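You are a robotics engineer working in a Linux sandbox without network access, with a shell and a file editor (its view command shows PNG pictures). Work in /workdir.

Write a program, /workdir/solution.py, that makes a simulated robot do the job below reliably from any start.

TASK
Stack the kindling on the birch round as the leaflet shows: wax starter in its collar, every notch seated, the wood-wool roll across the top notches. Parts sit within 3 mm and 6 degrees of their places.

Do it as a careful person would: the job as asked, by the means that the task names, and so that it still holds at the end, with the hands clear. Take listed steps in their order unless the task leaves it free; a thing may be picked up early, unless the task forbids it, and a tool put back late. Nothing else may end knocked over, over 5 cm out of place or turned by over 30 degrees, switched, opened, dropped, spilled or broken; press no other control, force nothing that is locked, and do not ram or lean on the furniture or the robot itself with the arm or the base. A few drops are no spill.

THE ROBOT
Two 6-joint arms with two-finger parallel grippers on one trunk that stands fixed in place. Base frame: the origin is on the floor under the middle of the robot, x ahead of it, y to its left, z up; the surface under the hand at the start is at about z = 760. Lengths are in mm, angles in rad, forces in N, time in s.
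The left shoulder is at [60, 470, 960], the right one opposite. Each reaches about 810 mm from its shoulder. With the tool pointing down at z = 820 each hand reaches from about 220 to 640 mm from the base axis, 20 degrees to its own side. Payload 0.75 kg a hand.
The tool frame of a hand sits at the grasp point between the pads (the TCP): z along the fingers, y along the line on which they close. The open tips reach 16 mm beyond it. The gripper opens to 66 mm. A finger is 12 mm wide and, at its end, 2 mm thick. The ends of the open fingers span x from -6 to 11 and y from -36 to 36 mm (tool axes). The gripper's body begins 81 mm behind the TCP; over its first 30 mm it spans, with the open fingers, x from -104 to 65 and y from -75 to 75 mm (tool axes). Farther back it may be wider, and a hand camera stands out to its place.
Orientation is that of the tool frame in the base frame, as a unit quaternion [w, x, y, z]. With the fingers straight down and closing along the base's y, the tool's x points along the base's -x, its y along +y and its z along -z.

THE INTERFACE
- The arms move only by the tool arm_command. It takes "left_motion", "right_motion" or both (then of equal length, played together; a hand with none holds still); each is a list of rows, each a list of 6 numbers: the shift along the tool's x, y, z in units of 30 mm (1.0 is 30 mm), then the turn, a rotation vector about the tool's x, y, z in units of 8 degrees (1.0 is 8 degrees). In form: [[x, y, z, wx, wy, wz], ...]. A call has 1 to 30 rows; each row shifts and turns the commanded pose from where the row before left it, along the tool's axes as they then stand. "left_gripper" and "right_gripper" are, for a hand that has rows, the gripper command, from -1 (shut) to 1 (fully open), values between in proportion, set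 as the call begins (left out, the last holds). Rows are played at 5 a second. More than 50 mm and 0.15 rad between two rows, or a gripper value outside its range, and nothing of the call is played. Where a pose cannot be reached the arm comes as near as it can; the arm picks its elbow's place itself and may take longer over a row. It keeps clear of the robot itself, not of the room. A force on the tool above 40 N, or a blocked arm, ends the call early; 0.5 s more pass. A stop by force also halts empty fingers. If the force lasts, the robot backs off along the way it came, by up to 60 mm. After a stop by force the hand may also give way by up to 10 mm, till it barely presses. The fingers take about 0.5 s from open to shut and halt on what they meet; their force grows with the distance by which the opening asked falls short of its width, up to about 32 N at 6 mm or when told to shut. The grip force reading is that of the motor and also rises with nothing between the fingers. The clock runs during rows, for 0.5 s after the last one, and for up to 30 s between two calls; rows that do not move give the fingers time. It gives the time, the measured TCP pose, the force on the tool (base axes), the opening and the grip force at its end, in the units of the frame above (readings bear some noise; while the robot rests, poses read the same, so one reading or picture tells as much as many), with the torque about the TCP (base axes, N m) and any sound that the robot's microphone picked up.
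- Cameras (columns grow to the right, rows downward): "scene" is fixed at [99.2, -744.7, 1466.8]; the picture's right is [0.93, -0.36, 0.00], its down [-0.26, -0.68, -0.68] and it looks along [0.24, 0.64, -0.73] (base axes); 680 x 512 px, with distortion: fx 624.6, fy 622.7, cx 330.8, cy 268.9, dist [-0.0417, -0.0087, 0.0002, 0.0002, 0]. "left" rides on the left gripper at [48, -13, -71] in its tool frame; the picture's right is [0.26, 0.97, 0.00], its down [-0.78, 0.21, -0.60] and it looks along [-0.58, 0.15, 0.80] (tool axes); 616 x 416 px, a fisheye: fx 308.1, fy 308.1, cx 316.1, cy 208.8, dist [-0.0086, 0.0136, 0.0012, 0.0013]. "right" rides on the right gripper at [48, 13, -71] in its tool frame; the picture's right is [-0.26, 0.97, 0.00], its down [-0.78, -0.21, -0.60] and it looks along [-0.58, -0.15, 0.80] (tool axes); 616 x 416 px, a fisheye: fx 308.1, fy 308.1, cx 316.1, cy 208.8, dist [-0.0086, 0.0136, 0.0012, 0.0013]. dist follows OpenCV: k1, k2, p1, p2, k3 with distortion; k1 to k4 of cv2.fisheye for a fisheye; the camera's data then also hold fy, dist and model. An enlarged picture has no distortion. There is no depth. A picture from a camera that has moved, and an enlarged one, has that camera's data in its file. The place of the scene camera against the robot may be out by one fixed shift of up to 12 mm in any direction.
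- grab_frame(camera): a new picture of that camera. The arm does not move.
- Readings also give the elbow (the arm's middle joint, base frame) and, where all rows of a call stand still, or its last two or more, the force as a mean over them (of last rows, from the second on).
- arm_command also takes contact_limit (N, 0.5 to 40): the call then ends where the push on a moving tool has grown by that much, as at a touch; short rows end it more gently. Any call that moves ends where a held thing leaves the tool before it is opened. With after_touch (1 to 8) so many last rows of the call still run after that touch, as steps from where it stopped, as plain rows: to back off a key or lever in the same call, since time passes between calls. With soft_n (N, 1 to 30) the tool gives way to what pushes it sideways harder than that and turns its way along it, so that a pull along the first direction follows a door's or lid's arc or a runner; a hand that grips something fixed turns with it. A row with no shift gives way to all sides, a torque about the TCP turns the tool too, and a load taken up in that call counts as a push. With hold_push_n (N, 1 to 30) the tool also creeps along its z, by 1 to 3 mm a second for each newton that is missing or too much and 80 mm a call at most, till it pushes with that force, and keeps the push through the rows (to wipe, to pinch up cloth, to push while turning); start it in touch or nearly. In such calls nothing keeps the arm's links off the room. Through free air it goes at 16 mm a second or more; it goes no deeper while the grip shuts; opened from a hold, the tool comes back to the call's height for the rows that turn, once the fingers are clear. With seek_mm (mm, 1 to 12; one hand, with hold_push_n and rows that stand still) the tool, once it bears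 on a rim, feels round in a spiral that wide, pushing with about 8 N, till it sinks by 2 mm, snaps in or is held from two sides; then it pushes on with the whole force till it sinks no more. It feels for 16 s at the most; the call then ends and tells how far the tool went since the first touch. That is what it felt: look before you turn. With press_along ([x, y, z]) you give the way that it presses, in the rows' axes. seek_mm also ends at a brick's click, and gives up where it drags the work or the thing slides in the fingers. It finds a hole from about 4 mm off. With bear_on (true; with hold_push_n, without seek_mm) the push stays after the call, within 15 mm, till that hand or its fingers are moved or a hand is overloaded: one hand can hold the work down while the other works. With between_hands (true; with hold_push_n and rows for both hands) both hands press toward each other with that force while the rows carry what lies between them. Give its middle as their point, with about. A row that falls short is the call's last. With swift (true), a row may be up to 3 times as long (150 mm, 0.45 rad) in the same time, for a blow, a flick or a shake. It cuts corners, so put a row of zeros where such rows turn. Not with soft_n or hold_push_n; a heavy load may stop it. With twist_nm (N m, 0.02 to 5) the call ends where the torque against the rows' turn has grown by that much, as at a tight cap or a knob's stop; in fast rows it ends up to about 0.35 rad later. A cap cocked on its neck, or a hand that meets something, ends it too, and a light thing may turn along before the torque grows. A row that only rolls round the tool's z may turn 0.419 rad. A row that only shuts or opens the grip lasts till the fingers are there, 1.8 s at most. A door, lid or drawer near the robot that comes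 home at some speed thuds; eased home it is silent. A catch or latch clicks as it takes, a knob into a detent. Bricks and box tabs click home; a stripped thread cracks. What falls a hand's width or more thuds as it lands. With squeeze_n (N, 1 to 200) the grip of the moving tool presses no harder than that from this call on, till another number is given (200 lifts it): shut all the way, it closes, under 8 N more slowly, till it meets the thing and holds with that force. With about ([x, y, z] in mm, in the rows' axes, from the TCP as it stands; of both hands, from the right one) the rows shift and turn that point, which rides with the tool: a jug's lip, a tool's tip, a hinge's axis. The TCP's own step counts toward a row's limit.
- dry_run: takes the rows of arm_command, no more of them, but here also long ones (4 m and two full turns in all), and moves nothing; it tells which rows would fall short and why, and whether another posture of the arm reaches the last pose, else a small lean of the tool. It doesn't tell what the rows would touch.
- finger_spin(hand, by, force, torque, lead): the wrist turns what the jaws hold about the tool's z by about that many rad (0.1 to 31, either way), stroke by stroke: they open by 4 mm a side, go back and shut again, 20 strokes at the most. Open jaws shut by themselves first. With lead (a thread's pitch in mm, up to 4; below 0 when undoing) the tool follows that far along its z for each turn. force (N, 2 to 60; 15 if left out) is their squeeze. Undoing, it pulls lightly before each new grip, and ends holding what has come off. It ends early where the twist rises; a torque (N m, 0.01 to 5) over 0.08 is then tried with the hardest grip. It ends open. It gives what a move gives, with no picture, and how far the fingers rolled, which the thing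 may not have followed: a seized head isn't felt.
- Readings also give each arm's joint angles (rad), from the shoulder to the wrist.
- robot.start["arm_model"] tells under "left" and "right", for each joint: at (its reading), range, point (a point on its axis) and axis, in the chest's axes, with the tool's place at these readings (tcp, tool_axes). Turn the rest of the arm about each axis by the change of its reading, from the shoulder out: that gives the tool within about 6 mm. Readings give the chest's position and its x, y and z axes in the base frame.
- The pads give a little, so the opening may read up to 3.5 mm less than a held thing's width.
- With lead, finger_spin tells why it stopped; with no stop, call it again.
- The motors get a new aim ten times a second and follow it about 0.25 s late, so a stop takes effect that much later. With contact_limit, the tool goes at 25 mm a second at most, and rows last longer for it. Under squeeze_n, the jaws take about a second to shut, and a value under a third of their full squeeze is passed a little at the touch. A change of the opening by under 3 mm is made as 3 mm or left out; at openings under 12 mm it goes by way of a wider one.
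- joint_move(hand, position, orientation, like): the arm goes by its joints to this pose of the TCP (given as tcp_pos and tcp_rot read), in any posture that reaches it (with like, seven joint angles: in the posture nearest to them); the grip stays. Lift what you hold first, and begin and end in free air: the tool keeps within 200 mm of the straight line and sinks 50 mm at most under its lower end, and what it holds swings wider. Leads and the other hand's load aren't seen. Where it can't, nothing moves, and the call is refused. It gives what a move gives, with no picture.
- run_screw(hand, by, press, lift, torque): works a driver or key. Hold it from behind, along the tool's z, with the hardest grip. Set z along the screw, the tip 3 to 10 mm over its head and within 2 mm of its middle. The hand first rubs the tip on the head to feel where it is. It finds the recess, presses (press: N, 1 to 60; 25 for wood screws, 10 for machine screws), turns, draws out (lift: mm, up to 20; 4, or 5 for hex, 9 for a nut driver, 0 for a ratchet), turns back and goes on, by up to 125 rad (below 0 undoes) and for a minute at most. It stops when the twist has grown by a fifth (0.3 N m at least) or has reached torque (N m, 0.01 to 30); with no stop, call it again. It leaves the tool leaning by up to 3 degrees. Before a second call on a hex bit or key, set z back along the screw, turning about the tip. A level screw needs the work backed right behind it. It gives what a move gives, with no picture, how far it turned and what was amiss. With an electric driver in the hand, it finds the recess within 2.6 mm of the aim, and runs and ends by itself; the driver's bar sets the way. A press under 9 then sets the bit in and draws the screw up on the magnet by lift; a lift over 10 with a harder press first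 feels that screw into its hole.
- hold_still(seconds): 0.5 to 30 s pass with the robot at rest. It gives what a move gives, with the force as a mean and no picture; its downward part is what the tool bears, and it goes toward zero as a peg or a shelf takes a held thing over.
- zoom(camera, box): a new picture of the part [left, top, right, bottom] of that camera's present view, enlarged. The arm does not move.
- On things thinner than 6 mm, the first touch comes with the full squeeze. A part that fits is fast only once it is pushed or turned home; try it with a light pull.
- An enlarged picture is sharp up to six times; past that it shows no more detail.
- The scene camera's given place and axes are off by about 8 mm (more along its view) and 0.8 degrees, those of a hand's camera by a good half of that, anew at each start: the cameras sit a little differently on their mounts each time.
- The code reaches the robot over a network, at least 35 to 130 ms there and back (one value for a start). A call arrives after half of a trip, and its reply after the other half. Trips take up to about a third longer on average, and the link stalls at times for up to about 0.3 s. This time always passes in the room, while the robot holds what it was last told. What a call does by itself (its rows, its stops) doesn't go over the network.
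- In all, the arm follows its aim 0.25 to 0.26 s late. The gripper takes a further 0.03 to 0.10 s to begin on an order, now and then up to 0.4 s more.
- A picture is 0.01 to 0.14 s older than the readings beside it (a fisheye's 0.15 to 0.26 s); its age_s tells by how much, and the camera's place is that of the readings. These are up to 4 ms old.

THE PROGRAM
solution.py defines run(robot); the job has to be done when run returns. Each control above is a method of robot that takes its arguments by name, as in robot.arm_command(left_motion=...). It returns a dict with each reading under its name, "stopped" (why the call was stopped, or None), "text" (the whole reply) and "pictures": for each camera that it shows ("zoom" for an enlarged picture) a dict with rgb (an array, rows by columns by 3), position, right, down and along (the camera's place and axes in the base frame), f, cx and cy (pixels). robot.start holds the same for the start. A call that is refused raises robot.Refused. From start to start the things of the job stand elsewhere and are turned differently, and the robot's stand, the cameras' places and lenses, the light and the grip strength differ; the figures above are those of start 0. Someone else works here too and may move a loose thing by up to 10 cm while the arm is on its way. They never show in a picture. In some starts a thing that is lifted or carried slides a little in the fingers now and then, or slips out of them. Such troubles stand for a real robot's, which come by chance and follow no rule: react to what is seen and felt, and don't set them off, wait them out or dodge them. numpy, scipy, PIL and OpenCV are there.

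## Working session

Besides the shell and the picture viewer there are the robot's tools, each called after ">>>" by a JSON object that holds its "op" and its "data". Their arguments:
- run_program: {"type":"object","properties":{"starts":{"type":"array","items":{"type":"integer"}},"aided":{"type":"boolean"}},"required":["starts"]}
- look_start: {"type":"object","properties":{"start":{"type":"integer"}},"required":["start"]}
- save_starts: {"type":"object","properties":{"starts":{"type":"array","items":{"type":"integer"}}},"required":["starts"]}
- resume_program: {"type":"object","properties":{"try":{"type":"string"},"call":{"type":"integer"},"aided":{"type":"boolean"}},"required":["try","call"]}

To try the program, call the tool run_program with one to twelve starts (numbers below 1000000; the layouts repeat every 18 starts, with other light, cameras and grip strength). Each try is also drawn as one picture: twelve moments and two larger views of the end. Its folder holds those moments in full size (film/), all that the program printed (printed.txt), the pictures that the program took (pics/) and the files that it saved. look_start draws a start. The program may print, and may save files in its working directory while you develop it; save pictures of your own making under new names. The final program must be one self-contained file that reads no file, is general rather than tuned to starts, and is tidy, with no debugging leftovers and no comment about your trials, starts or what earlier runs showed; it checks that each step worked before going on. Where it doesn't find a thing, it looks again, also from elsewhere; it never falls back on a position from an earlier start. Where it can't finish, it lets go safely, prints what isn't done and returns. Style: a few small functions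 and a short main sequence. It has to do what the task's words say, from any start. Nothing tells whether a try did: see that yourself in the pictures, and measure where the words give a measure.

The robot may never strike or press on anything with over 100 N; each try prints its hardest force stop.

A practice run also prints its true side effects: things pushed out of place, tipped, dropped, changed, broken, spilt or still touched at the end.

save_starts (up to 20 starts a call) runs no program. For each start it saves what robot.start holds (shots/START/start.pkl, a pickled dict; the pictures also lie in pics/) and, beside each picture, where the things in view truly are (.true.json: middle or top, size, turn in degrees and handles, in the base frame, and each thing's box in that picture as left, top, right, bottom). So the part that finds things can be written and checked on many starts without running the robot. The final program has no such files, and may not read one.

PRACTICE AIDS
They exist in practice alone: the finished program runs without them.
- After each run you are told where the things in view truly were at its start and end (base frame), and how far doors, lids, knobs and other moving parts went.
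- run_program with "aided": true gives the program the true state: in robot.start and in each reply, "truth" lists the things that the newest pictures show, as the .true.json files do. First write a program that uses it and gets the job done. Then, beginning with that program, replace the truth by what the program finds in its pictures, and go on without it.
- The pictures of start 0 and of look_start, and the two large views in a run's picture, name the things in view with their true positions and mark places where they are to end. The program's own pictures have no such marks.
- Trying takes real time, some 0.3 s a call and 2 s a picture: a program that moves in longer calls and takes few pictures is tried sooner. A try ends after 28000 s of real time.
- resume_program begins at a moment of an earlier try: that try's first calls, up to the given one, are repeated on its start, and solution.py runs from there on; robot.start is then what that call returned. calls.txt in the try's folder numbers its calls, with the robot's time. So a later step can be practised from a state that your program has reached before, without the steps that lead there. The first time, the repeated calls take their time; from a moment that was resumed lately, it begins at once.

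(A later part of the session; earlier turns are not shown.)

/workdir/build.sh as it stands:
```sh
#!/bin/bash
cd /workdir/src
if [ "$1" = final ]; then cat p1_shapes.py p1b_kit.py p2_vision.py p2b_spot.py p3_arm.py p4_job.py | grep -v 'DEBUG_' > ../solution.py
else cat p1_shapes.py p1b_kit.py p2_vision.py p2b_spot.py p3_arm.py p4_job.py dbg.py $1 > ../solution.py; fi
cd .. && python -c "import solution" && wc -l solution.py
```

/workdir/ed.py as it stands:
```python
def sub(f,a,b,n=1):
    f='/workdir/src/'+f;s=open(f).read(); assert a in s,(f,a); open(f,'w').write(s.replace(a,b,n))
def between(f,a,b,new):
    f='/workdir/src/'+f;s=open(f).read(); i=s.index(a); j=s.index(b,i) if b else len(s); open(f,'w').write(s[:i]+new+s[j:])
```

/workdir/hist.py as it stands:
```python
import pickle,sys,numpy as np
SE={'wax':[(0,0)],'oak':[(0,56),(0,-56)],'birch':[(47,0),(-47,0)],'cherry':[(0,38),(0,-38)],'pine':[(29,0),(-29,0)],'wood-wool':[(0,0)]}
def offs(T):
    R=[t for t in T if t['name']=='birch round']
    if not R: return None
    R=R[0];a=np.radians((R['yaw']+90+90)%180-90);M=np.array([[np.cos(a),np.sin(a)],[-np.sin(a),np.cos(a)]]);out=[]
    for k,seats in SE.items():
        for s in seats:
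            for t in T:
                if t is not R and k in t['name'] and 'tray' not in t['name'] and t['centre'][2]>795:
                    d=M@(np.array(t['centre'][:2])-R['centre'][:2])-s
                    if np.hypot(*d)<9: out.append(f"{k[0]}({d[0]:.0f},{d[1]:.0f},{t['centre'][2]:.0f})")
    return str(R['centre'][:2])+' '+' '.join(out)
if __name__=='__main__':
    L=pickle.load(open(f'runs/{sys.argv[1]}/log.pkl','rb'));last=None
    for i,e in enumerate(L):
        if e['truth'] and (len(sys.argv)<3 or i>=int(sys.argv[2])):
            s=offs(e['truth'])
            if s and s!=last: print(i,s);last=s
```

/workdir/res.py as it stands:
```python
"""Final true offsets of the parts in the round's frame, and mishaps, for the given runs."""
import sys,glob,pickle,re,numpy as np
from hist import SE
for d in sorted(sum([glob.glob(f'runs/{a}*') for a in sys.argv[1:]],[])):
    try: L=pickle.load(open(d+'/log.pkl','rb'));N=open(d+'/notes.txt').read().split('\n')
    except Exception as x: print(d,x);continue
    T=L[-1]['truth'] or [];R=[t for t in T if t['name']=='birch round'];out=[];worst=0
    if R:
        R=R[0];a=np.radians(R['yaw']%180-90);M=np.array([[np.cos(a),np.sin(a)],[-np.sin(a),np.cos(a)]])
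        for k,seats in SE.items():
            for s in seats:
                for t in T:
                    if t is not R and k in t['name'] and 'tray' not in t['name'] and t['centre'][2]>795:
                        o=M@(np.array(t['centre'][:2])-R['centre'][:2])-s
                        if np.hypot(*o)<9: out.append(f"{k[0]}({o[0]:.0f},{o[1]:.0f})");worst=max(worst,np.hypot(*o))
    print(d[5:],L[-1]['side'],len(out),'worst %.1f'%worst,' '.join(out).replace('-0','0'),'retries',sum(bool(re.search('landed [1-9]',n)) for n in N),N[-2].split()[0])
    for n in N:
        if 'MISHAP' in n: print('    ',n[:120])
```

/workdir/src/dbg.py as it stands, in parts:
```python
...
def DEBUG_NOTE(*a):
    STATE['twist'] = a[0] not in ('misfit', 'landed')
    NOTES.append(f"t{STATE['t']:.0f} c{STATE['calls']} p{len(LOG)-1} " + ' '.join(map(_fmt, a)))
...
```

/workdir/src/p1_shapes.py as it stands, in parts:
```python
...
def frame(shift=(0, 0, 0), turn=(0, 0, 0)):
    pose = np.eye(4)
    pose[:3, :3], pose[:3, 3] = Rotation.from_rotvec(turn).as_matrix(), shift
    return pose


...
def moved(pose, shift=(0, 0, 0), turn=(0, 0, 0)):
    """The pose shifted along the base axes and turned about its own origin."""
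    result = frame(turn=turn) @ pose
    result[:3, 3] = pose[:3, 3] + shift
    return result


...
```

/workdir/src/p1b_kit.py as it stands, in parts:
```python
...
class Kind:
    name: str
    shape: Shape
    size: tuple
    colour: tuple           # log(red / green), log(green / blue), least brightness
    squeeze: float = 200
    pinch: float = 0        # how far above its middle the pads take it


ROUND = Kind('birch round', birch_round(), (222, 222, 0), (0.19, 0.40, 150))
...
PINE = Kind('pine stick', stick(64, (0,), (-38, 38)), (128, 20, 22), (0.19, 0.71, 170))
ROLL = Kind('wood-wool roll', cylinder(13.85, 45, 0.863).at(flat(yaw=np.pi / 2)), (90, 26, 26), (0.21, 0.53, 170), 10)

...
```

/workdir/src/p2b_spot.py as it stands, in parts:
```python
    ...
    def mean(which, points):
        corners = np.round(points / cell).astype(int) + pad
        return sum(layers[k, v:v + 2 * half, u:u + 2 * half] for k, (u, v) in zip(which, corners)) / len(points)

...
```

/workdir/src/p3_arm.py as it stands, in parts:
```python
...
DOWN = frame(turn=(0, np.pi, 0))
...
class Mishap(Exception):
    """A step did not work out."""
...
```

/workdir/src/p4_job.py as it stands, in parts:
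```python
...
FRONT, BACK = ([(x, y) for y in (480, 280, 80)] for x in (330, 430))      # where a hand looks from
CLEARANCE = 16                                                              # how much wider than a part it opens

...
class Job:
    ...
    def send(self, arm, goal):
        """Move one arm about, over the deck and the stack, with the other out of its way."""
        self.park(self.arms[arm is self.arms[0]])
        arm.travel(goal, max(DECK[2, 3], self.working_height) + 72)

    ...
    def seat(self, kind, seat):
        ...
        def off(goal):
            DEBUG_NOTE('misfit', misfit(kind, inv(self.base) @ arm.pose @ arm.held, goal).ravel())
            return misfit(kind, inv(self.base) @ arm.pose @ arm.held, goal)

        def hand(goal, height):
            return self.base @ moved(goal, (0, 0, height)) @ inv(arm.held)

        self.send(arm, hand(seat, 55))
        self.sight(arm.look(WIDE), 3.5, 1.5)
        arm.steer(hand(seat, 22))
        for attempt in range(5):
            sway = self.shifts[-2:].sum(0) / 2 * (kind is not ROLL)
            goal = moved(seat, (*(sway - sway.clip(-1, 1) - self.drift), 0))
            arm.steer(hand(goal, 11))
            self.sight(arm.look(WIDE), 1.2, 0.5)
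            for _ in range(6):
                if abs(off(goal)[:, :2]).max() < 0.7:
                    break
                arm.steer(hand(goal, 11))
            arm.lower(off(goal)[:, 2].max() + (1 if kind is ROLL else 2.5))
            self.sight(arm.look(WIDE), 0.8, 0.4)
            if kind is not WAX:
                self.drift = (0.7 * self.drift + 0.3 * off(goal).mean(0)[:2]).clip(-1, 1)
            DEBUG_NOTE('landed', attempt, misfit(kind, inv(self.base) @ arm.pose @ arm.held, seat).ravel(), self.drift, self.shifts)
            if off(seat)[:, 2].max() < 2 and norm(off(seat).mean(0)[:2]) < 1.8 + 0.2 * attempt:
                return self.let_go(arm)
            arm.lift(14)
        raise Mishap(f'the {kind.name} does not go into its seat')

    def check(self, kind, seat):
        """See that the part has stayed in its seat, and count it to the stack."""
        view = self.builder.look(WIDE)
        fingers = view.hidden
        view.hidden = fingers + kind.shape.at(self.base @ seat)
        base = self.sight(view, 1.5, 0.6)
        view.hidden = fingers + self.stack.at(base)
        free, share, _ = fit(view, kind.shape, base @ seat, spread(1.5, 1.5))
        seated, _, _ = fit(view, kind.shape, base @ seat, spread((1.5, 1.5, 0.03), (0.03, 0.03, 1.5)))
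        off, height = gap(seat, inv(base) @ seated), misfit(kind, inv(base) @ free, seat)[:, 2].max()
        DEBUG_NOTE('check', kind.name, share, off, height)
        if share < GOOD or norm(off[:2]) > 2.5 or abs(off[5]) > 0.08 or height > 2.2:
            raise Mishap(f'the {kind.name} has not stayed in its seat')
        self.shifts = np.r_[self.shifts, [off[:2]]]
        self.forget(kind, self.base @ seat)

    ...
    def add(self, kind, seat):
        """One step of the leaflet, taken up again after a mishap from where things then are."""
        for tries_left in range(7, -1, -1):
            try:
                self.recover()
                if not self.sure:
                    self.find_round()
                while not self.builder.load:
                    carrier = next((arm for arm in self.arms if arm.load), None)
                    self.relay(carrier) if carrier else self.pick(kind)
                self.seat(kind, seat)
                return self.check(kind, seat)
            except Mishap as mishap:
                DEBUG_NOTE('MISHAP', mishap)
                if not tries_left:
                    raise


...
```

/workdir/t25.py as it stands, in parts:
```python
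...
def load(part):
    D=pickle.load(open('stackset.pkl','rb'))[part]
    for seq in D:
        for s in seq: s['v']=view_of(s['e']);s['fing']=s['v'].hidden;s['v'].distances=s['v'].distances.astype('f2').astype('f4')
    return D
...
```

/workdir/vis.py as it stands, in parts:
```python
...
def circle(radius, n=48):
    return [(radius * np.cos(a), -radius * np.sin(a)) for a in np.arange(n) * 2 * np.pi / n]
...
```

>>> {"op": "run_program", "data": {"starts": [10,26,27,30,34,35], "aided": true}}

```text
start 10: the program ran to its end; ended at 518 s after 311 calls; force stops 0; side effects: none; picture: runs/018_start10/film.png
truly, at the start (base frame, mm): birch round middle [411.0, -66.0, 784.0], turned -92.0 degrees; notched oak stick middle [370.0, 318.0, 776.0], turned -180.0 degrees; notched oak stick middle [354.0, -410.0, 776.0], turned -179.0 degrees; notched birch stick middle [355.0, -463.0, 776.0], turned -179.0 degrees; notched birch stick middle [370.0, 212.0, 776.0], turned -180.0 degrees; notched cherry stick middle [370.0, 265.0, 776.0], turned -180.0 degrees; notched cherry stick middle [352.0, -304.0, 776.0], turned -179.0 degrees; notched pine stick middle [353.0, -357.0, 776.0], turned -179.0 degrees; notched pine stick middle [370.0, 159.0, 776.0], turned -180.0 degrees; wax starter middle [340.0, 103.0, 777.0], turned 90.0 degrees; wood-wool roll middle [351.0, -249.0, 779.0], turned 91.0 degrees; green kindling tray middle [370.0, 210.0, 765.0], turned -90.0 degrees; black kindling tray middle [353.0, -355.0, 765.0], turned -89.0 degrees; teaspoon middle [590.0, -440.0, 767.0], turned 170.0 degrees; remote power key middle [550.0, 272.0, 784.0], slid to -0.0 (shut 0.0, open 2.0); mug middle [600.0, -560.0, 807.0], turned -120.0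 degrees
truly, at the end (base frame, mm): birch round middle [411.0, -66.0, 784.0], turned -92.0 degrees; notched oak stick middle [413.0, -10.0, 811.0], turned -2.0 degrees; notched oak stick middle [411.0, -122.0, 811.0], turned 179.0 degrees; notched birch stick middle [459.0, -67.0, 825.0], turned -91.0 degrees; notched birch stick middle [365.0, -64.0, 825.0], turned 89.0 degrees; notched cherry stick middle [412.0, -27.0, 839.0], turned -1.0 degrees; notched cherry stick middle [411.0, -103.0, 839.0], turned 179.0 degrees; notched pine stick middle [383.0, -64.0, 853.0], turned -91.0 degrees; notched pine stick middle [440.0, -66.0, 853.0], turned 89.0 degrees; wax starter middle [412.0, -65.0, 802.0], turned 76.0 degrees; wood-wool roll middle [411.0, -66.0, 873.0], turned 89.0 degrees; green shorts middle [393.0, 528.0, 792.0], its own corners (two of the hem, then the upper outer ends) [[400.0, 572.0, 768.0], [394.0, 469.0, 767.0], [382.0, 479.0, 793.0], [348.0, 480.0, 767.0]], the middle of its top edge [403.0, 440.0, 803.0], 27% lying open; black kindling tray middle [353.0, -355.0, 765.0], turned -89.0 degrees; flat shorts basket middle [380.0, 515.0, 775.0], turned 90.0 degrees; green kindling tray middle [370.0, 210.0, 765.0], turned -90.0 degrees; orange t-shirt middle [366.0, -676.0, 803.0], its own corners (two of the hem, then the upper outer ends) [[409.0, -595.0, 768.0], [435.0, -763.0, 778.0], [382.0, -741.0, 767.0], [365.0, -641.0, 767.0]], the middle of its top edge [308.0, -764.0, 773.0], 19% lying open
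truly, parts that move: remote power key slides from 0 (shut) to 2 (open) mm: -0 at the start, -0 to -0 on the way, -0 at the end; left table drawer slides from 0 (shut) to 330 (open) mm: 0 at the start, 0 to 0 on the way, 0 at the end; right table drawer slides from 0 (shut) to 330 (open) mm: 0 at the start, 0 to 0 on the way, 0 at the end; remote louder key slides from 0 (shut) to 2 (open) mm: -0 at the start, -0 to -0 on the way, -0 at the end; remote channel key slides from 0 (shut) to 2 (open) mm: -0 at the start, -0 to -0 on the way, -0 at the end
real 579 s steps 10 mishaps 0

start 26: the program ran to its end; ended at 465 s after 283 calls; force stops 0; side effects: none; picture: runs/018_start26/film.png
truly, at the start (base frame, mm): birch round middle [391.0, 239.0, 784.0], turned -90.0 degrees; notched oak stick middle [370.0, 618.0, 776.0], turned -180.0 degrees; notched oak stick middle [364.0, -114.0, 776.0], turned 173.0 degrees; notched birch stick middle [358.0, -167.0, 776.0], turned 173.0 degrees; notched birch stick middle [370.0, 512.0, 776.0], turned -180.0 degrees; notched cherry stick middle [370.0, 565.0, 776.0], turned -180.0 degrees; notched cherry stick middle [377.0, -9.0, 776.0], turned 173.0 degrees; notched pine stick middle [371.0, -62.0, 776.0], turned 173.0 degrees; notched pine stick middle [370.0, 459.0, 776.0], turned -180.0 degrees; wax starter middle [340.0, 403.0, 777.0], turned 90.0 degrees; wood-wool roll middle [384.0, 45.0, 779.0], turned 83.0 degrees; black kindling tray middle [371.0, -60.0, 765.0], turned -97.0 degrees; green kindling tray middle [370.0, 510.0, 765.0], turned -90.0 degrees; remote power key middle [550.0, 572.0, 784.0], slid to -0.0 (shut 0.0, open 2.0); remote louder key middle [584.0, 570.0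, 784.0], slid to -0.0 (shut 0.0, open 2.0); remote channel key middle [584.0, 590.0, 784.0], slid to -0.0 (shut 0.0, open 2.0)
truly, at the end (base frame, mm): birch round middle [391.0, 238.0, 784.0], turned -90.0 degrees; notched oak stick middle [392.0, 295.0, 811.0], turned -180.0 degrees; notched oak stick middle [393.0, 183.0, 811.0], turned 0.0 degrees; notched birch stick middle [439.0, 238.0, 825.0], turned -90.0 degrees; notched birch stick middle [345.0, 238.0, 825.0], turned 91.0 degrees; notched cherry stick middle [393.0, 200.0, 839.0], turned -179.0 degrees; notched cherry stick middle [392.0, 276.0, 839.0], turned -179.0 degrees; notched pine stick middle [363.0, 238.0, 853.0], turned -90.0 degrees; notched pine stick middle [422.0, 238.0, 853.0], turned 90.0 degrees; wax starter middle [392.0, 240.0, 802.0], turned 67.0 degrees; wood-wool roll middle [391.0, 237.0, 873.0], turned 90.0 degrees; orange t-shirt middle [366.0, -376.0, 803.0], its own corners (two of the hem, then the upper outer ends) [[409.0, -295.0, 768.0], [436.0, -462.0, 778.0], [382.0, -440.0, 767.0], [366.0, -341.0, 767.0]], the middle of its top edge [308.0, -463.0, 773.0], 19% lying open; flat t-shirt basket middle [380.0, -365.0, 775.0], turned 90.0 degrees; green kindling tray middle [370.0, 510.0, 765.0], turned -90.0 degrees; mug middle [600.0, -420.0, 807.0], turned -70.0 degrees; remote power key middle [550.0, 572.0, 784.0], slid to -0.0 (shut 0.0, open 2.0)
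truly, parts that move: remote power key slides from 0 (shut) to 2 (open) mm: -0 at the start, -0 to -0 on the way, -0 at the end; remote louder key slides from 0 (shut) to 2 (open) mm: -0 at the start, -0 to -0 on the way, -0 at the end; remote channel key slides from 0 (shut) to 2 (open) mm: -0 at the start, -0 to -0 on the way, -0 at the end; right table drawer slides from 0 (shut) to 330 (open) mm: 0 at the start, 0 to 0 on the way, 0 at the end; left table drawer slides from 0 (shut) to 330 (open) mm: 0 at the start, 0 to 0 on the way, 0 at the end
real 533 s steps 10 mishaps 0

start 27: the program ran to its end; ended at 518 s after 307 calls; force stops 0; side effects: none; picture: runs/018_start27/film.png
truly, at the start (base frame, mm): birch round middle [413.0, 120.0, 784.0], turned -90.0 degrees; notched oak stick middle [359.0, 516.0, 776.0], turned 178.0 degrees; notched oak stick middle [386.0, -207.0, 776.0], turned -179.0 degrees; notched birch stick middle [387.0, -260.0, 776.0], turned -179.0 degrees; notched birch stick middle [356.0, 410.0, 776.0], turned 178.0 degrees; notched cherry stick middle [358.0, 463.0, 776.0], turned 178.0 degrees; notched cherry stick middle [384.0, -101.0, 776.0], turned -179.0 degrees; notched pine stick middle [385.0, -154.0, 776.0], turned -179.0 degrees; notched pine stick middle [355.0, 357.0, 776.0], turned 178.0 degrees; wax starter middle [323.0, 302.0, 777.0], turned 88.0 degrees; wood-wool roll middle [383.0, -46.0, 779.0], turned 91.0 degrees; black kindling tray middle [385.0, -152.0, 765.0], turned -89.0 degrees; green kindling tray middle [356.0, 408.0, 765.0], turned -92.0 degrees; remote power key middle [550.0, 472.0, 784.0], slid to -0.0 (shut 0.0, open 2.0); kindling leaflet middle [663.0,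 112.0, 893.0], turned -89.0 degrees; teaspoon middle [590.0, -240.0, 767.0], turned 170.0 degrees
truly, at the end (base frame, mm): birch round middle [413.0, 120.0, 784.0], turned -90.0 degrees; notched oak stick middle [413.0, 64.0, 811.0], turned 180.0 degrees; notched oak stick middle [413.0, 176.0, 811.0], turned 0.0 degrees; notched birch stick middle [460.0, 120.0, 825.0], turned -90.0 degrees; notched birch stick middle [366.0, 120.0, 825.0], turned 90.0 degrees; notched cherry stick middle [413.0, 82.0, 839.0], turned 179.0 degrees; notched cherry stick middle [412.0, 158.0, 839.0], turned 0.0 degrees; notched pine stick middle [384.0, 121.0, 853.0], turned -90.0 degrees; notched pine stick middle [442.0, 120.0, 853.0], turned 90.0 degrees; wax starter middle [413.0, 119.0, 802.0], turned 76.0 degrees; wood-wool roll middle [413.0, 119.0, 874.0], turned 90.0 degrees; orange t-shirt middle [366.0, -476.0, 803.0], its own corners (two of the hem, then the upper outer ends) [[409.0, -395.0, 768.0], [436.0, -562.0, 778.0], [383.0, -540.0, 767.0], [366.0, -441.0, 767.0]], the middle of its top edge [308.0, -563.0, 773.0], 19% lying open; green kindling tray middle [356.0, 408.0, 765.0], turned -92.0 degrees; flat t-shirt basket middle [380.0, -465.0, 775.0], turned 90.0 degrees; remote power key middle [550.0, 472.0, 784.0], slid to -0.0 (shut 0.0, open 2.0); remote louder key middle [584.0, 470.0, 784.0], slid to -0.0 (shut 0.0, open 2.0)
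truly, parts that move: remote power key slides from 0 (shut) to 2 (open) mm: -0 at the start, -0 to -0 on the way, -0 at the end; remote louder key slides from 0 (shut) to 2 (open) mm: -0 at the start, -0 to -0 on the way, -0 at the end; remote channel key slides from 0 (shut) to 2 (open) mm: -0 at the start, -0 to -0 on the way, -0 at the end; left table drawer slides from 0 (shut) to 330 (open) mm: 0 at the start, 0 to 0 on the way, 0 at the end; right table drawer slides from 0 (shut) to 330 (open) mm: 0 at the start, 0 to 0 on the way, 0 at the end
real 588 s steps 10 mishaps 0

start 30: the program ran to its end; ended at 515 s after 306 calls; force stops 0; side effects: none; picture: runs/018_start30/film.png
truly, at the start (base frame, mm): birch round middle [374.0, 136.0, 784.0], turned -89.0 degrees; notched oak stick middle [370.0, 518.0, 776.0], turned -180.0 degrees; notched oak stick middle [351.0, -217.0, 776.0], turned -178.0 degrees; notched birch stick middle [353.0, -270.0, 776.0], turned -178.0 degrees; notched birch stick middle [370.0, 412.0, 776.0], turned -180.0 degrees; notched cherry stick middle [370.0, 465.0, 776.0], turned -180.0 degrees; notched cherry stick middle [348.0, -111.0, 776.0], turned -178.0 degrees; notched pine stick middle [350.0, -164.0, 776.0], turned -178.0 degrees; notched pine stick middle [370.0, 359.0, 776.0], turned -180.0 degrees; wax starter middle [340.0, 303.0, 777.0], turned 90.0 degrees; wood-wool roll middle [347.0, -56.0, 779.0], turned 92.0 degrees; black kindling tray middle [350.0, -162.0, 765.0], turned -88.0 degrees; green kindling tray middle [370.0, 410.0, 765.0], turned -90.0 degrees; kindling leaflet middle [615.0, 116.0, 893.0], turned -92.0 degrees
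truly, at the end (base frame, mm): birch round middle [375.0, 136.0, 784.0], turned -89.0 degrees; notched oak stick middle [376.0, 80.0, 811.0], turned -179.0 degrees; notched oak stick middle [374.0, 192.0, 811.0], turned 1.0 degrees; notched birch stick middle [422.0, 136.0, 825.0], turned -90.0 degrees; notched birch stick middle [328.0, 135.0, 825.0], turned 91.0 degrees; notched cherry stick middle [375.0, 173.0, 839.0], turned -179.0 degrees; notched cherry stick middle [375.0, 97.0, 839.0], turned 1.0 degrees; notched pine stick middle [404.0, 136.0, 853.0], turned -89.0 degrees; notched pine stick middle [346.0, 134.0, 853.0], turned 90.0 degrees; wax starter middle [374.0, 137.0, 802.0], turned 75.0 degrees; wood-wool roll middle [375.0, 135.0, 873.0], turned 90.0 degrees; orange t-shirt middle [366.0, -476.0, 803.0], its own corners (two of the hem, then the upper outer ends) [[409.0, -395.0, 768.0], [435.0, -563.0, 778.0], [382.0, -541.0, 767.0], [365.0, -441.0, 767.0]], the middle of its top edge [308.0, -564.0, 773.0], 19% lying open; green kindling tray middle [370.0, 410.0, 765.0], turned -90.0 degrees; flat t-shirt basket middle [380.0, -465.0, 775.0], turned 90.0 degrees; black kindling tray middle [350.0, -162.0, 765.0], turned -88.0 degrees; left table drawer middle [410.0, 500.0, 650.0], slid to 0.0 (shut 0.0, open 330.0)
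truly, parts that move: left table drawer slides from 0 (shut) to 330 (open) mm: 0 at the start, 0 to 0 on the way, 0 at the end; remote power key slides from 0 (shut) to 2 (open) mm: -0 at the start, -0 to -0 on the way, -0 at the end; remote louder key slides from 0 (shut) to 2 (open) mm: -0 at the start, -0 to -0 on the way, -0 at the end; right table drawer slides from 0 (shut) to 330 (open) mm: 0 at the start, 0 to 0 on the way, 0 at the end
real 589 s steps 10 mishaps 0

start 34: the program ran to its end; ended at 528 s after 326 calls; force stops 0; side effects: none; picture: runs/018_start34/film.png
truly, at the start (base frame, mm): birch round middle [407.0, 232.0, 784.0], turned -92.0 degrees; notched oak stick middle [386.0, 618.0, 776.0], turned 177.0 degrees; notched oak stick middle [377.0, -115.0, 776.0], turned 177.0 degrees; notched birch stick middle [374.0, -168.0, 776.0], turned 177.0 degrees; notched birch stick middle [382.0, 512.0, 776.0], turned 177.0 degrees; notched cherry stick middle [384.0, 565.0, 776.0], turned 177.0 degrees; notched cherry stick middle [384.0, -10.0, 776.0], turned 177.0 degrees; notched pine stick middle [381.0, -63.0, 776.0], turned 177.0 degrees; notched pine stick middle [379.0, 459.0, 776.0], turned 177.0 degrees; wax starter middle [347.0, 405.0, 777.0], turned 87.0 degrees; wood-wool roll middle [387.0, 45.0, 779.0], turned 87.0 degrees; black kindling tray middle [381.0, -61.0, 765.0], turned -93.0 degrees; green kindling tray middle [381.0, 510.0, 765.0], turned -93.0 degrees; kindling leaflet middle [664.0, 211.0, 893.0], turned -89.0 degrees; remote power key middle [550.0, 572.0, 784.0], slid to -0.0 (shut 0.0, open 2.0); right table drawer middle [410.0, -100.0, 650.0], slid to 0.0 (shut 0.0, open 330.0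)
truly, at the end (base frame, mm): birch round middle [407.0, 232.0, 784.0], turned -92.0 degrees; notched oak stick middle [409.0, 288.0, 811.0], turned 178.0 degrees; notched oak stick middle [406.0, 176.0, 811.0], turned -2.0 degrees; notched birch stick middle [455.0, 229.0, 825.0], turned -92.0 degrees; notched birch stick middle [361.0, 233.0, 825.0], turned 88.0 degrees; notched cherry stick middle [406.0, 192.0, 839.0], turned 178.0 degrees; notched cherry stick middle [409.0, 269.0, 839.0], turned -3.0 degrees; notched pine stick middle [378.0, 232.0, 853.0], turned -93.0 degrees; notched pine stick middle [437.0, 229.0, 853.0], turned 88.0 degrees; wax starter middle [407.0, 231.0, 802.0], turned 66.0 degrees; wood-wool roll middle [406.0, 229.0, 873.0], turned 88.0 degrees; orange t-shirt middle [366.0, -376.0, 803.0], its own corners (two of the hem, then the upper outer ends) [[409.0, -295.0, 768.0], [435.0, -463.0, 778.0], [382.0, -441.0, 767.0], [365.0, -341.0, 767.0]], the middle of its top edge [308.0, -464.0, 773.0], 19% lying open; flat t-shirt basket middle [380.0, -365.0, 775.0], turned 90.0 degrees; green kindling tray middle [381.0, 510.0, 765.0], turned -93.0 degrees; mug middle [600.0, -420.0, 807.0], turned -70.0 degrees; remote power key middle [550.0, 572.0, 784.0], slid to -0.0 (shut 0.0, open 2.0)
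truly, parts that move: remote power key slides from 0 (shut) to 2 (open) mm: -0 at the start, -0 to -0 on the way, -0 at the end; right table drawer slides from 0 (shut) to 330 (open) mm: 0 at the start, 0 to 0 on the way, 0 at the end; remote louder key slides from 0 (shut) to 2 (open) mm: -0 at the start, -0 to -0 on the way, -0 at the end; remote channel key slides from 0 (shut) to 2 (open) mm: -0 at the start, -0 to -0 on the way, -0 at the end; left table drawer slides from 0 (shut) to 330 (open) mm: 0 at the start, 0 to 0 on the way, 0 at the end
real 610 s steps 10 mishaps 0

start 35: the program ran to its end; ended at 577 s after 337 calls; force stops 0; side effects: none; picture: runs/018_start35/film.png
truly, at the start (base frame, mm): birch round middle [447.0, 127.0, 784.0], turned -83.0 degrees; notched oak stick middle [420.0, 518.0, 776.0], turned -180.0 degrees; notched oak stick middle [420.0, -215.0, 776.0], turned -180.0 degrees; notched birch stick middle [420.0, -268.0, 776.0], turned -180.0 degrees; notched birch stick middle [420.0, 412.0, 776.0], turned -180.0 degrees; notched cherry stick middle [420.0, 465.0, 776.0], turned -180.0 degrees; notched cherry stick middle [420.0, -109.0, 776.0], turned 180.0 degrees; notched pine stick middle [420.0, -162.0, 776.0], turned -180.0 degrees; notched pine stick middle [420.0, 359.0, 776.0], turned -180.0 degrees; wax starter middle [390.0, 303.0, 777.0], turned 90.0 degrees; wood-wool roll middle [420.0, -54.0, 779.0], turned 90.0 degrees; green kindling tray middle [420.0, 410.0, 765.0], turned -90.0 degrees; black kindling tray middle [420.0, -160.0, 765.0], turned -90.0 degrees; kindling leaflet middle [712.0, 124.0, 893.0], turned -89.0 degrees; television remote middle [669.0, 480.0, 772.0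], turned 180.0 degrees; teaspoon middle [640.0, -240.0, 767.0], turned 170.0 degrees
truly, at the end (base frame, mm): birch round middle [447.0, 127.0, 784.0], turned -83.0 degrees; notched oak stick middle [440.0, 183.0, 811.0], turned -173.0 degrees; notched oak stick middle [455.0, 71.0, 811.0], turned 7.0 degrees; notched birch stick middle [494.0, 133.0, 825.0], turned -83.0 degrees; notched birch stick middle [400.0, 121.0, 825.0], turned 97.0 degrees; notched cherry stick middle [443.0, 164.0, 839.0], turned -172.0 degrees; notched cherry stick middle [453.0, 89.0, 839.0], turned 8.0 degrees; notched pine stick middle [477.0, 131.0, 853.0], turned -83.0 degrees; notched pine stick middle [418.0, 123.0, 853.0], turned 98.0 degrees; wax starter middle [448.0, 126.0, 802.0], turned 77.0 degrees; wood-wool roll middle [447.0, 126.0, 873.0], turned -83.0 degrees; orange t-shirt middle [416.0, -476.0, 803.0], its own corners (two of the hem, then the upper outer ends) [[459.0, -395.0, 768.0], [485.0, -563.0, 778.0], [432.0, -541.0, 767.0], [415.0, -441.0, 767.0]], the middle of its top edge [358.0, -564.0, 773.0], 19% lying open; green kindling tray middle [420.0, 410.0, 765.0], turned -90.0 degrees; flat t-shirt basket middle [430.0, -465.0, 775.0], turned 90.0 degrees; black kindling tray middle [420.0, -160.0, 765.0], turned -90.0 degrees; left table drawer middle [460.0, 500.0, 650.0], slid to 0.0 (shut 0.0, open 330.0)
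truly, parts that move: left table drawer slides from 0 (shut) to 330 (open) mm: 0 at the start, 0 to 0 on the way, 0 at the end; remote power key slides from 0 (shut) to 2 (open) mm: -0 at the start, -0 to -0 on the way, -0 at the end; right table drawer slides from 0 (shut) to 330 (open) mm: 0 at the start, 0 to 0 on the way, 0 at the end; remote louder key slides from 0 (shut) to 2 (open) mm: -0 at the start, -0 to -0 on the way, -0 at the end; remote channel key slides from 0 (shut) to 2 (open) mm: -0 at the start, -0 to -0 on the way, -0 at the end
real 631 s steps 10 mishaps 0
```

```bash
cd /workdir && python res.py 018 && grep -E "MISHAP|landed|check|FINAL" runs/018_start34/notes.txt | cut -c1-110 | tail -13; grep FINAL runs/018_start34/notes.txt; python hist.py 018_start34 | tail -4 | cut -c60-; grep -h "check" runs/018_*/notes.txt | awk '{print $(NF-7), $NF}' | sort -n | head -3 | tr '\n' ' '
```

```text
018_start10 right 10 worst 2.0 w(1,1) o(0,0) o(2,0) b(1,1) b(1,0) c(0,1) c(1,1) p(0,1) p(1,1) w(0,0) retries 0 t514
018_start26 left 10 worst 2.2 w(1,2) o(1,1) o(2,1) b(1,0) b(1,0) c(1,0) c(2,0) p(2,0) p(1,0) w(0,-1) retries 0 t462
018_start27 left 10 worst 1.0 w(0,-1) o(0,0) o(0,0) b(0,0) b(0,0) c(-1,0) c(0,0) p(0,0) p(0,1) w(0,-1) retries 0 t514
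018_start30 left 10 worst 1.5 w(-1,1) o(0,0) o(0,0) b(0,-1) b(0,0) c(1,-1) c(-1,-1) p(0,-1) p(0,-1) w(0,-1) retries 0 t511
018_start34 left 10 worst 3.2 w(0,-1) o(0,0) o(1,0) b(1,-1) b(1,-1) c(1,-1) c(0,-2) p(1,-2) p(0,-1) w(-1,-3) retries 2 t524
018_start35 left 10 worst 1.4 w(1,-1) o(0,0) o(1,-1) b(0,0) b(0,0) c(1,-1) c(1,0) p(1,0) p(0,0) w(0,-1) retries 0 t573
t308 c187 p47 landed 0 [1.2 -0.8 0.9 1.2 -0.9 0.8] [0.6 0.3] [0.4 -0.1 0.7 0.7 -0.2 0.9 0.2 0.1 0.5 1.1]
t312 c190 p48 check cherry stick 0.93 [1.3 -0.8 0.0 -0.0 0.0 -0.2] 0.35
t376 c228 p56 landed 0 [0.1 0.4 0.2 0.1 0.3 -0.1] [0.7 0.4] [0.5 -0.1 0.9 -0.1 0.3 0.6 0.9 -0.4 0.8 -0.1 1.6 -
t380 c231 p57 check cherry stick 0.97 [0.3 0.5 0.0 -0.0 -0.0 -0.0] 0.44
t405 c248 p62 landed 0 [0.1 -0.4 0.2 0.2 -0.4 0.4] [0.7 0.3] [0.4 -0.2 0.8 -0.9 0.2 0.4 0.7 -0.3 0.6 -0.4 1.4 
t409 c251 p63 check pine stick 1.00 [0.1 -0.6 0.0 0.0 -0.0 0.1] 0.72
t476 c290 p71 landed 0 [0.4 0.3 0.5 -0.4 0.4 3.5] [0.7 0.4] [0.5 -0.4 0.8 -1.1 -0.1 0.1 1.2 -0.6 0.8 -0.8 0.9 
t481 c295 p73 landed 1 [0.1 -0.4 0.3 0.0 -0.4 0.3] [0.7 0.3] [0.8 -0.2 0.9 -1.0 0.0 0.3 1.3 -0.4 1.1 -0.6 0.9 
t485 c298 p74 check pine stick 0.99 [0.4 -0.2 0.0 0.0 -0.0 -0.2] 0.88
t514 c317 p79 landed 0 [-1.7 1.5 0.7 -1.7 1.6 0.5] [0.2 0.7] [0.8 0.0 1.0 0.4 0.1 0.8 1.4 0.1 1.2 -0.6 0.8 -0.
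t520 c322 p81 landed 1 [-0.3 -1.2 1.0 -0.3 -1.0 0.7] [0.1 0.4] [0.8 0.1 1.1 0.5 0.3 1.0 1.6 0.2 1.2 -0.6 0.9 -
t524 c325 p82 check wood-wool roll 0.91 [-0.1 -1.2 0.0 -0.0 -0.0 0.2] 0.92
t524 c325 p82 FINAL [0.8 0.2 1.0 0.5 0.3 0.9 1.7 0.2 1.2 -0.5 0.9 -0.5 1.2 0.6 1.6 -0.3 0.5 0.5 -0.1 -1.2]
t524 c325 p82 FINAL [0.8 0.2 1.0 0.5 0.3 0.9 1.7 0.2 1.2 -0.5 0.9 -0.5 1.2 0.6 1.6 -0.3 0.5 0.5 -0.1 -1.2]
1,825) b(1,-1,825) c(1,-1,839) c(-1,-1,839) p(0,-2,853) p(-1,-0,853) w(-2,-0,873)
1,825) b(1,-1,825) c(1,-1,839) c(-1,-1,839) p(0,-2,853) p(-0,-0,853) w(-1,-2,883)
1,825) b(1,-1,825) c(1,-1,839) c(0,-2,839) p(0,-2,853) p(0,-1,853) w(-1,-2,873)
,825) b(1,-1,825) c(1,-1,839) c(0,-2,839) p(1,-2,853) p(0,-1,853) w(-1,-3,873)
0.81 0.51 0.88 0.52 0.88 0.53 
```

```bash
cd /workdir && cat > show2.py <<'EOF'
import sys,pickle,cv2,numpy as np
L=pickle.load(open(f'runs/{sys.argv[1]}/log.pkl','rb'));ims=[]
for i in eval(sys.argv[2]):
    e=L[i];im=cv2.resize(cv2.imdecode(e['pic']['rgb'],1),None,fx=1.6,fy=1.6,interpolation=cv2.INTER_CUBIC)[:680].copy()
    for f in e['fits']:
        for p,h in zip((f['px']+.5)*1.6-.5,f['hit']): cv2.circle(im,tuple(int(x) for x in p*16),16,(0,90,255) if h else (255,0,255),-1,cv2.LINE_AA,4)
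    cv2.putText(im,f'p{i}',(5,670),0,.8,(0,255,255),2);ims.append(im)
cv2.imwrite('pics/m1.png',np.vstack([np.hstack(ims[k:k+2]) for k in range(0,len(ims),2)])[...,::-1])
EOF
python show2.py 018_start34 "[80,82]"
```

```text
(no output)
```

View /workdir/pics/m1.png

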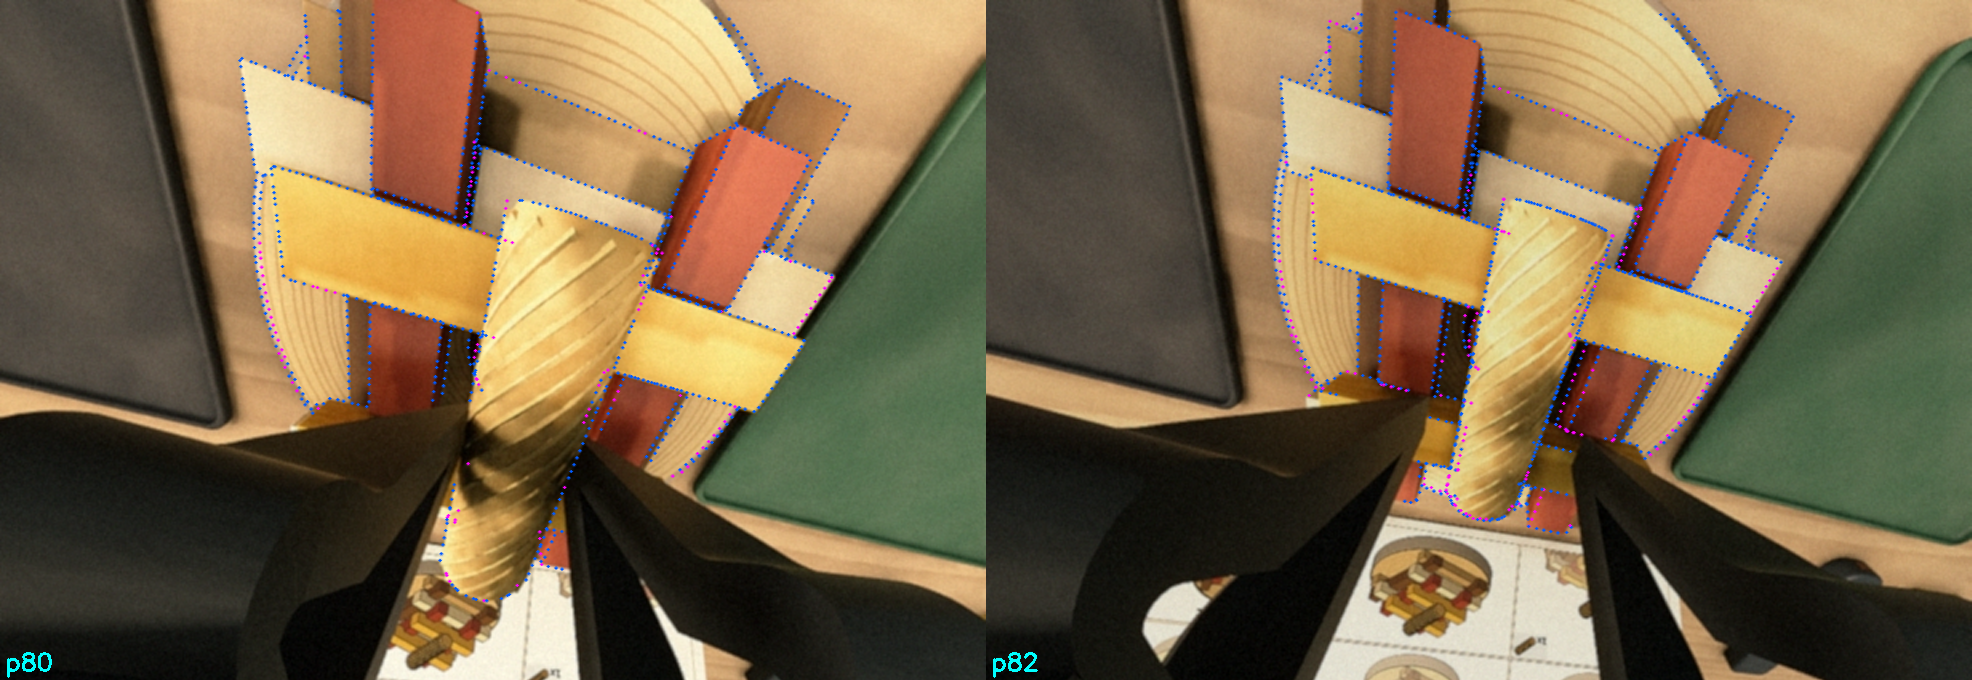

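```bash
cd /workdir && cat > land.py <<'EOF'
import glob,re,sys,pickle,numpy as np
np.set_printoptions(precision=2,suppress=True,linewidth=200)
R={}
for d in sorted(sum([glob.glob(f'runs/{a}*') for a in sys.argv[1:]],[])):
    N=open(d+'/notes.txt').read().split('\n');side=pickle.load(open(d+'/log.pkl','rb'))[-1]['side'];sg=np.array([1,1 if side=='left' else -1]);drift=np.zeros(2);hov=[];kind=None
    for n in N:
        w=n.split();V=[np.array([float(x) for x in g.split()]) for g in re.findall(r'\[(.*?)\]',n)] if len(w)>3 and w[3] in('misfit','landed') else []
        if ' STEP ' in n: kind=w[4]
        if ' misfit ' in n and V[0][2]>5: hov.append(V[0].reshape(2,3).mean(0))
        if ' landed ' in n:
            m=V[0].reshape(2,3).mean(0);R.setdefault(kind,[]).append(np.r_[m[:2]*sg,(m[:2]+drift-hov[-1][:2])*sg,hov[-1][:2]*sg,m[2],len(hov)-1]);drift=V[1];hov=[]
print('landed xy, descent xy, hover xy, z, steers')
for k,v in R.items(): v=np.array(v);print(k.ljust(10),len(v),v.mean(0),'sd',v.std(0))
EOF
python land.py 017 018
```

```text
landed xy, descent xy, hover xy, z, steers
wax        7 [ 0.5   0.16  0.41  0.42  0.09 -0.26 -0.09  2.71] sd [0.47 0.91 0.51 0.63 0.38 0.71 0.37 1.48]
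oak        14 [ 0.4   0.04  0.54  0.06 -0.04 -0.03  0.14  2.93] sd [0.39 0.35 0.39 0.37 0.34 0.34 0.33 1.53]
birch      14 [ 0.22  0.39  0.73  0.39 -0.22  0.06  0.33  3.43] sd [0.35 0.43 0.41 0.52 0.39 0.52 0.12 1.64]
cherry     14 [ 0.39 -0.17  0.95  0.09 -0.14 -0.05  0.21  3.21] sd [0.45 0.46 0.46 0.57 0.42 0.41 0.3  1.86]
pine       15 [0.19 0.13 0.69 0.29 0.13 0.03 0.43 3.2 ] sd [0.3  0.42 0.39 0.36 0.56 0.46 0.48 1.8 ]
wood-wool  8 [-0.36 -0.27  0.28  0.18  0.01 -0.16  0.38  2.25] sd [0.62 0.8  0.52 0.58 0.36 0.31 0.36 1.3 ]
```

```bash
cd /workdir && python - <<'EOF'
from ed import *
sub('p1b_kit.py','''    pinch: float = 0        # how far above its middle the pads take it
''','''    pinch: float = 0        # how far above its middle the pads take it
    margin: float = 1.7     # how far beside its place it may land before it is set anew
''')
sub('p1b_kit.py','(0.21, 0.53, 170), 10)','(0.21, 0.53, 170), 10, 0, 1)')
sub('p4_job.py','''            sway = self.shifts[-2:].sum(0) / 2 * (kind is not ROLL)
            goal = moved(seat, (*(sway - sway.clip(-1, 1) - self.drift), 0))
''','''            sway = self.shifts[-2:].sum(0) / 2
            goal = seat if kind is ROLL else moved(seat, (*(sway - sway.clip(-1, 1) - self.drift), 0))
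''')
sub('p4_job.py','< 1.8 + 0.2 * attempt','< kind.margin + 0.2 * attempt')
sub('p4_job.py','def check(self, kind, seat):','def check(self, kind, seat, margin):')
sub('p4_job.py','norm(off[:2]) > 2.5 or','norm(off[:2]) > margin or')
sub('p4_job.py','for tries_left in range(7, -1, -1):','for attempt in range(TRIES):')
sub('p4_job.py','self.check(kind, seat)','self.check(kind, seat, min(kind.margin + 0.7 + 0.3 * attempt, 3))')
sub('p4_job.py','if not tries_left:','if attempt == TRIES - 1:')
sub('p4_job.py','''CLEARANCE = 16''','''TRIES = 8                                                                   # for each step
CLEARANCE = 16''')
EOF
./build.sh; ls runs/018_start34/film | head -20
```

```text
941 solution.py
00_0s.png
01_29s.png
02_57s.png
03_80s.png
04_107s.png
05_138s.png
06_183s.png
07_232s.png
08_289s.png
09_357s.png
10_443s.png
11_528s.png
```

View /workdir/runs/018_start34/film.png

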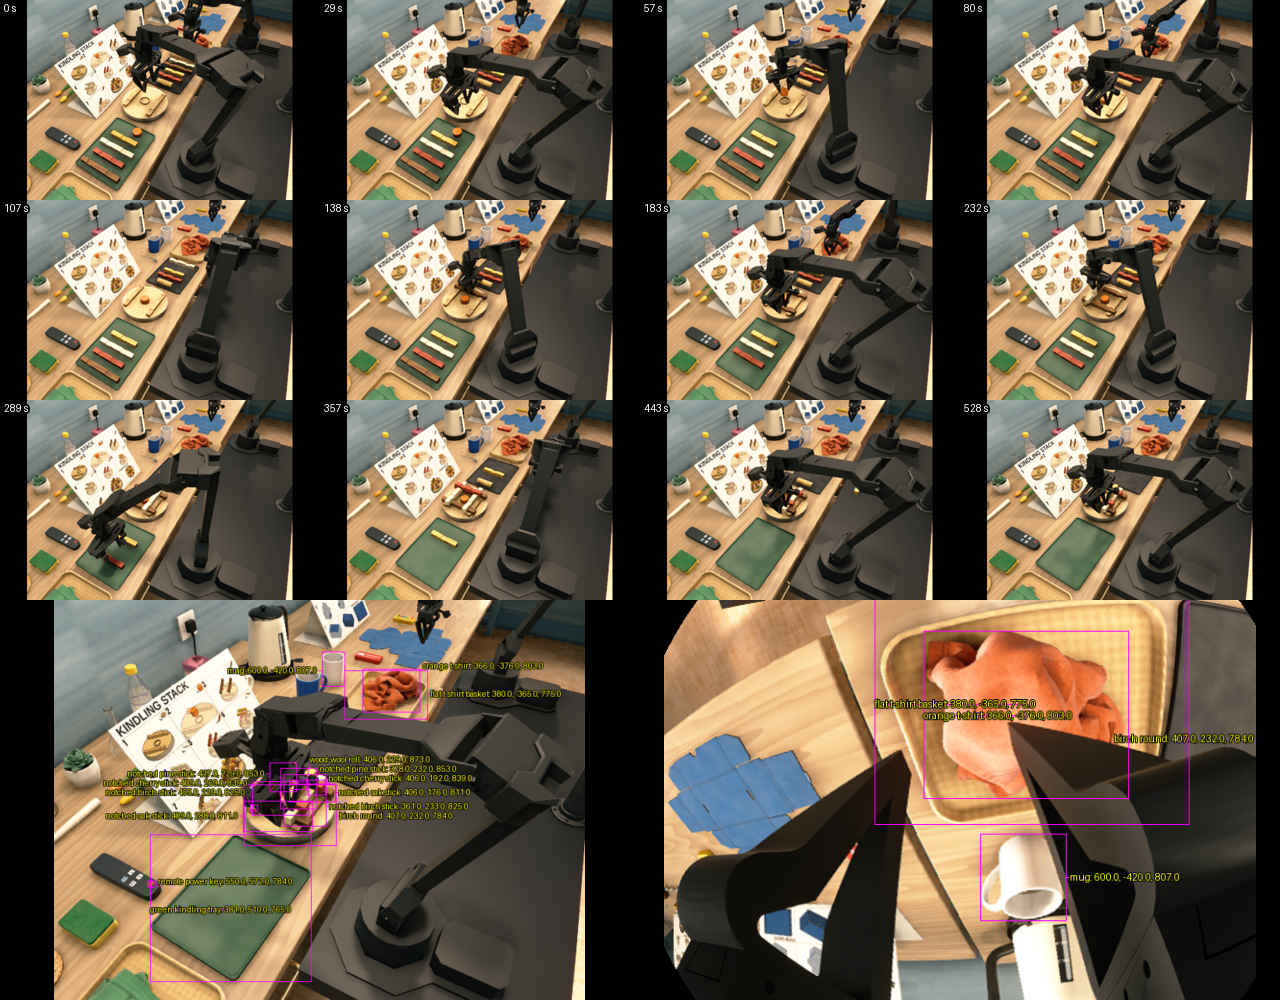

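```bash
cd /workdir && cat > src/inject_a.py <<'EOF'

_sight, _check, _seat = Job.sight, Job.check, Job.seat
DONE = set(); RNG = np.random.default_rng(1)
def once(*key):
    if key in DONE: return False
    DONE.add(key); return True
def sight(self, view, shift, degrees):
    n = len(self.shifts)
    if shift > 3 and n in (0, 3, 6, 9) and once('round', n):
        a = RNG.uniform(0, 6.3); self.base = moved(self.base, (60 * np.cos(a), 60 * np.sin(a), 0), (0, 0, RNG.uniform(-.2, .2))); DEBUG_NOTE('INJECT round')
    return _sight(self, view, shift, degrees)
def check(self, kind, seat, margin):
    n = len(self.shifts)
    if n in (0, 2, 8, 9) and once('check', n): DEBUG_NOTE('INJECT check'); margin = 0
    return _check(self, kind, seat, margin)
def seat(self, kind, seat):
    n = len(self.shifts)
    if n in (4, 5) and once('seat', n):
        self.send(self.builder, self.base @ frame((0, 0, 150)) @ DOWN); raise Mishap('INJECT put back')
    return _seat(self, kind, seat)
Job.sight, Job.check, Job.seat = sight, check, seat
EOF
./build.sh inject_a.py
```

```text
962 solution.py
```

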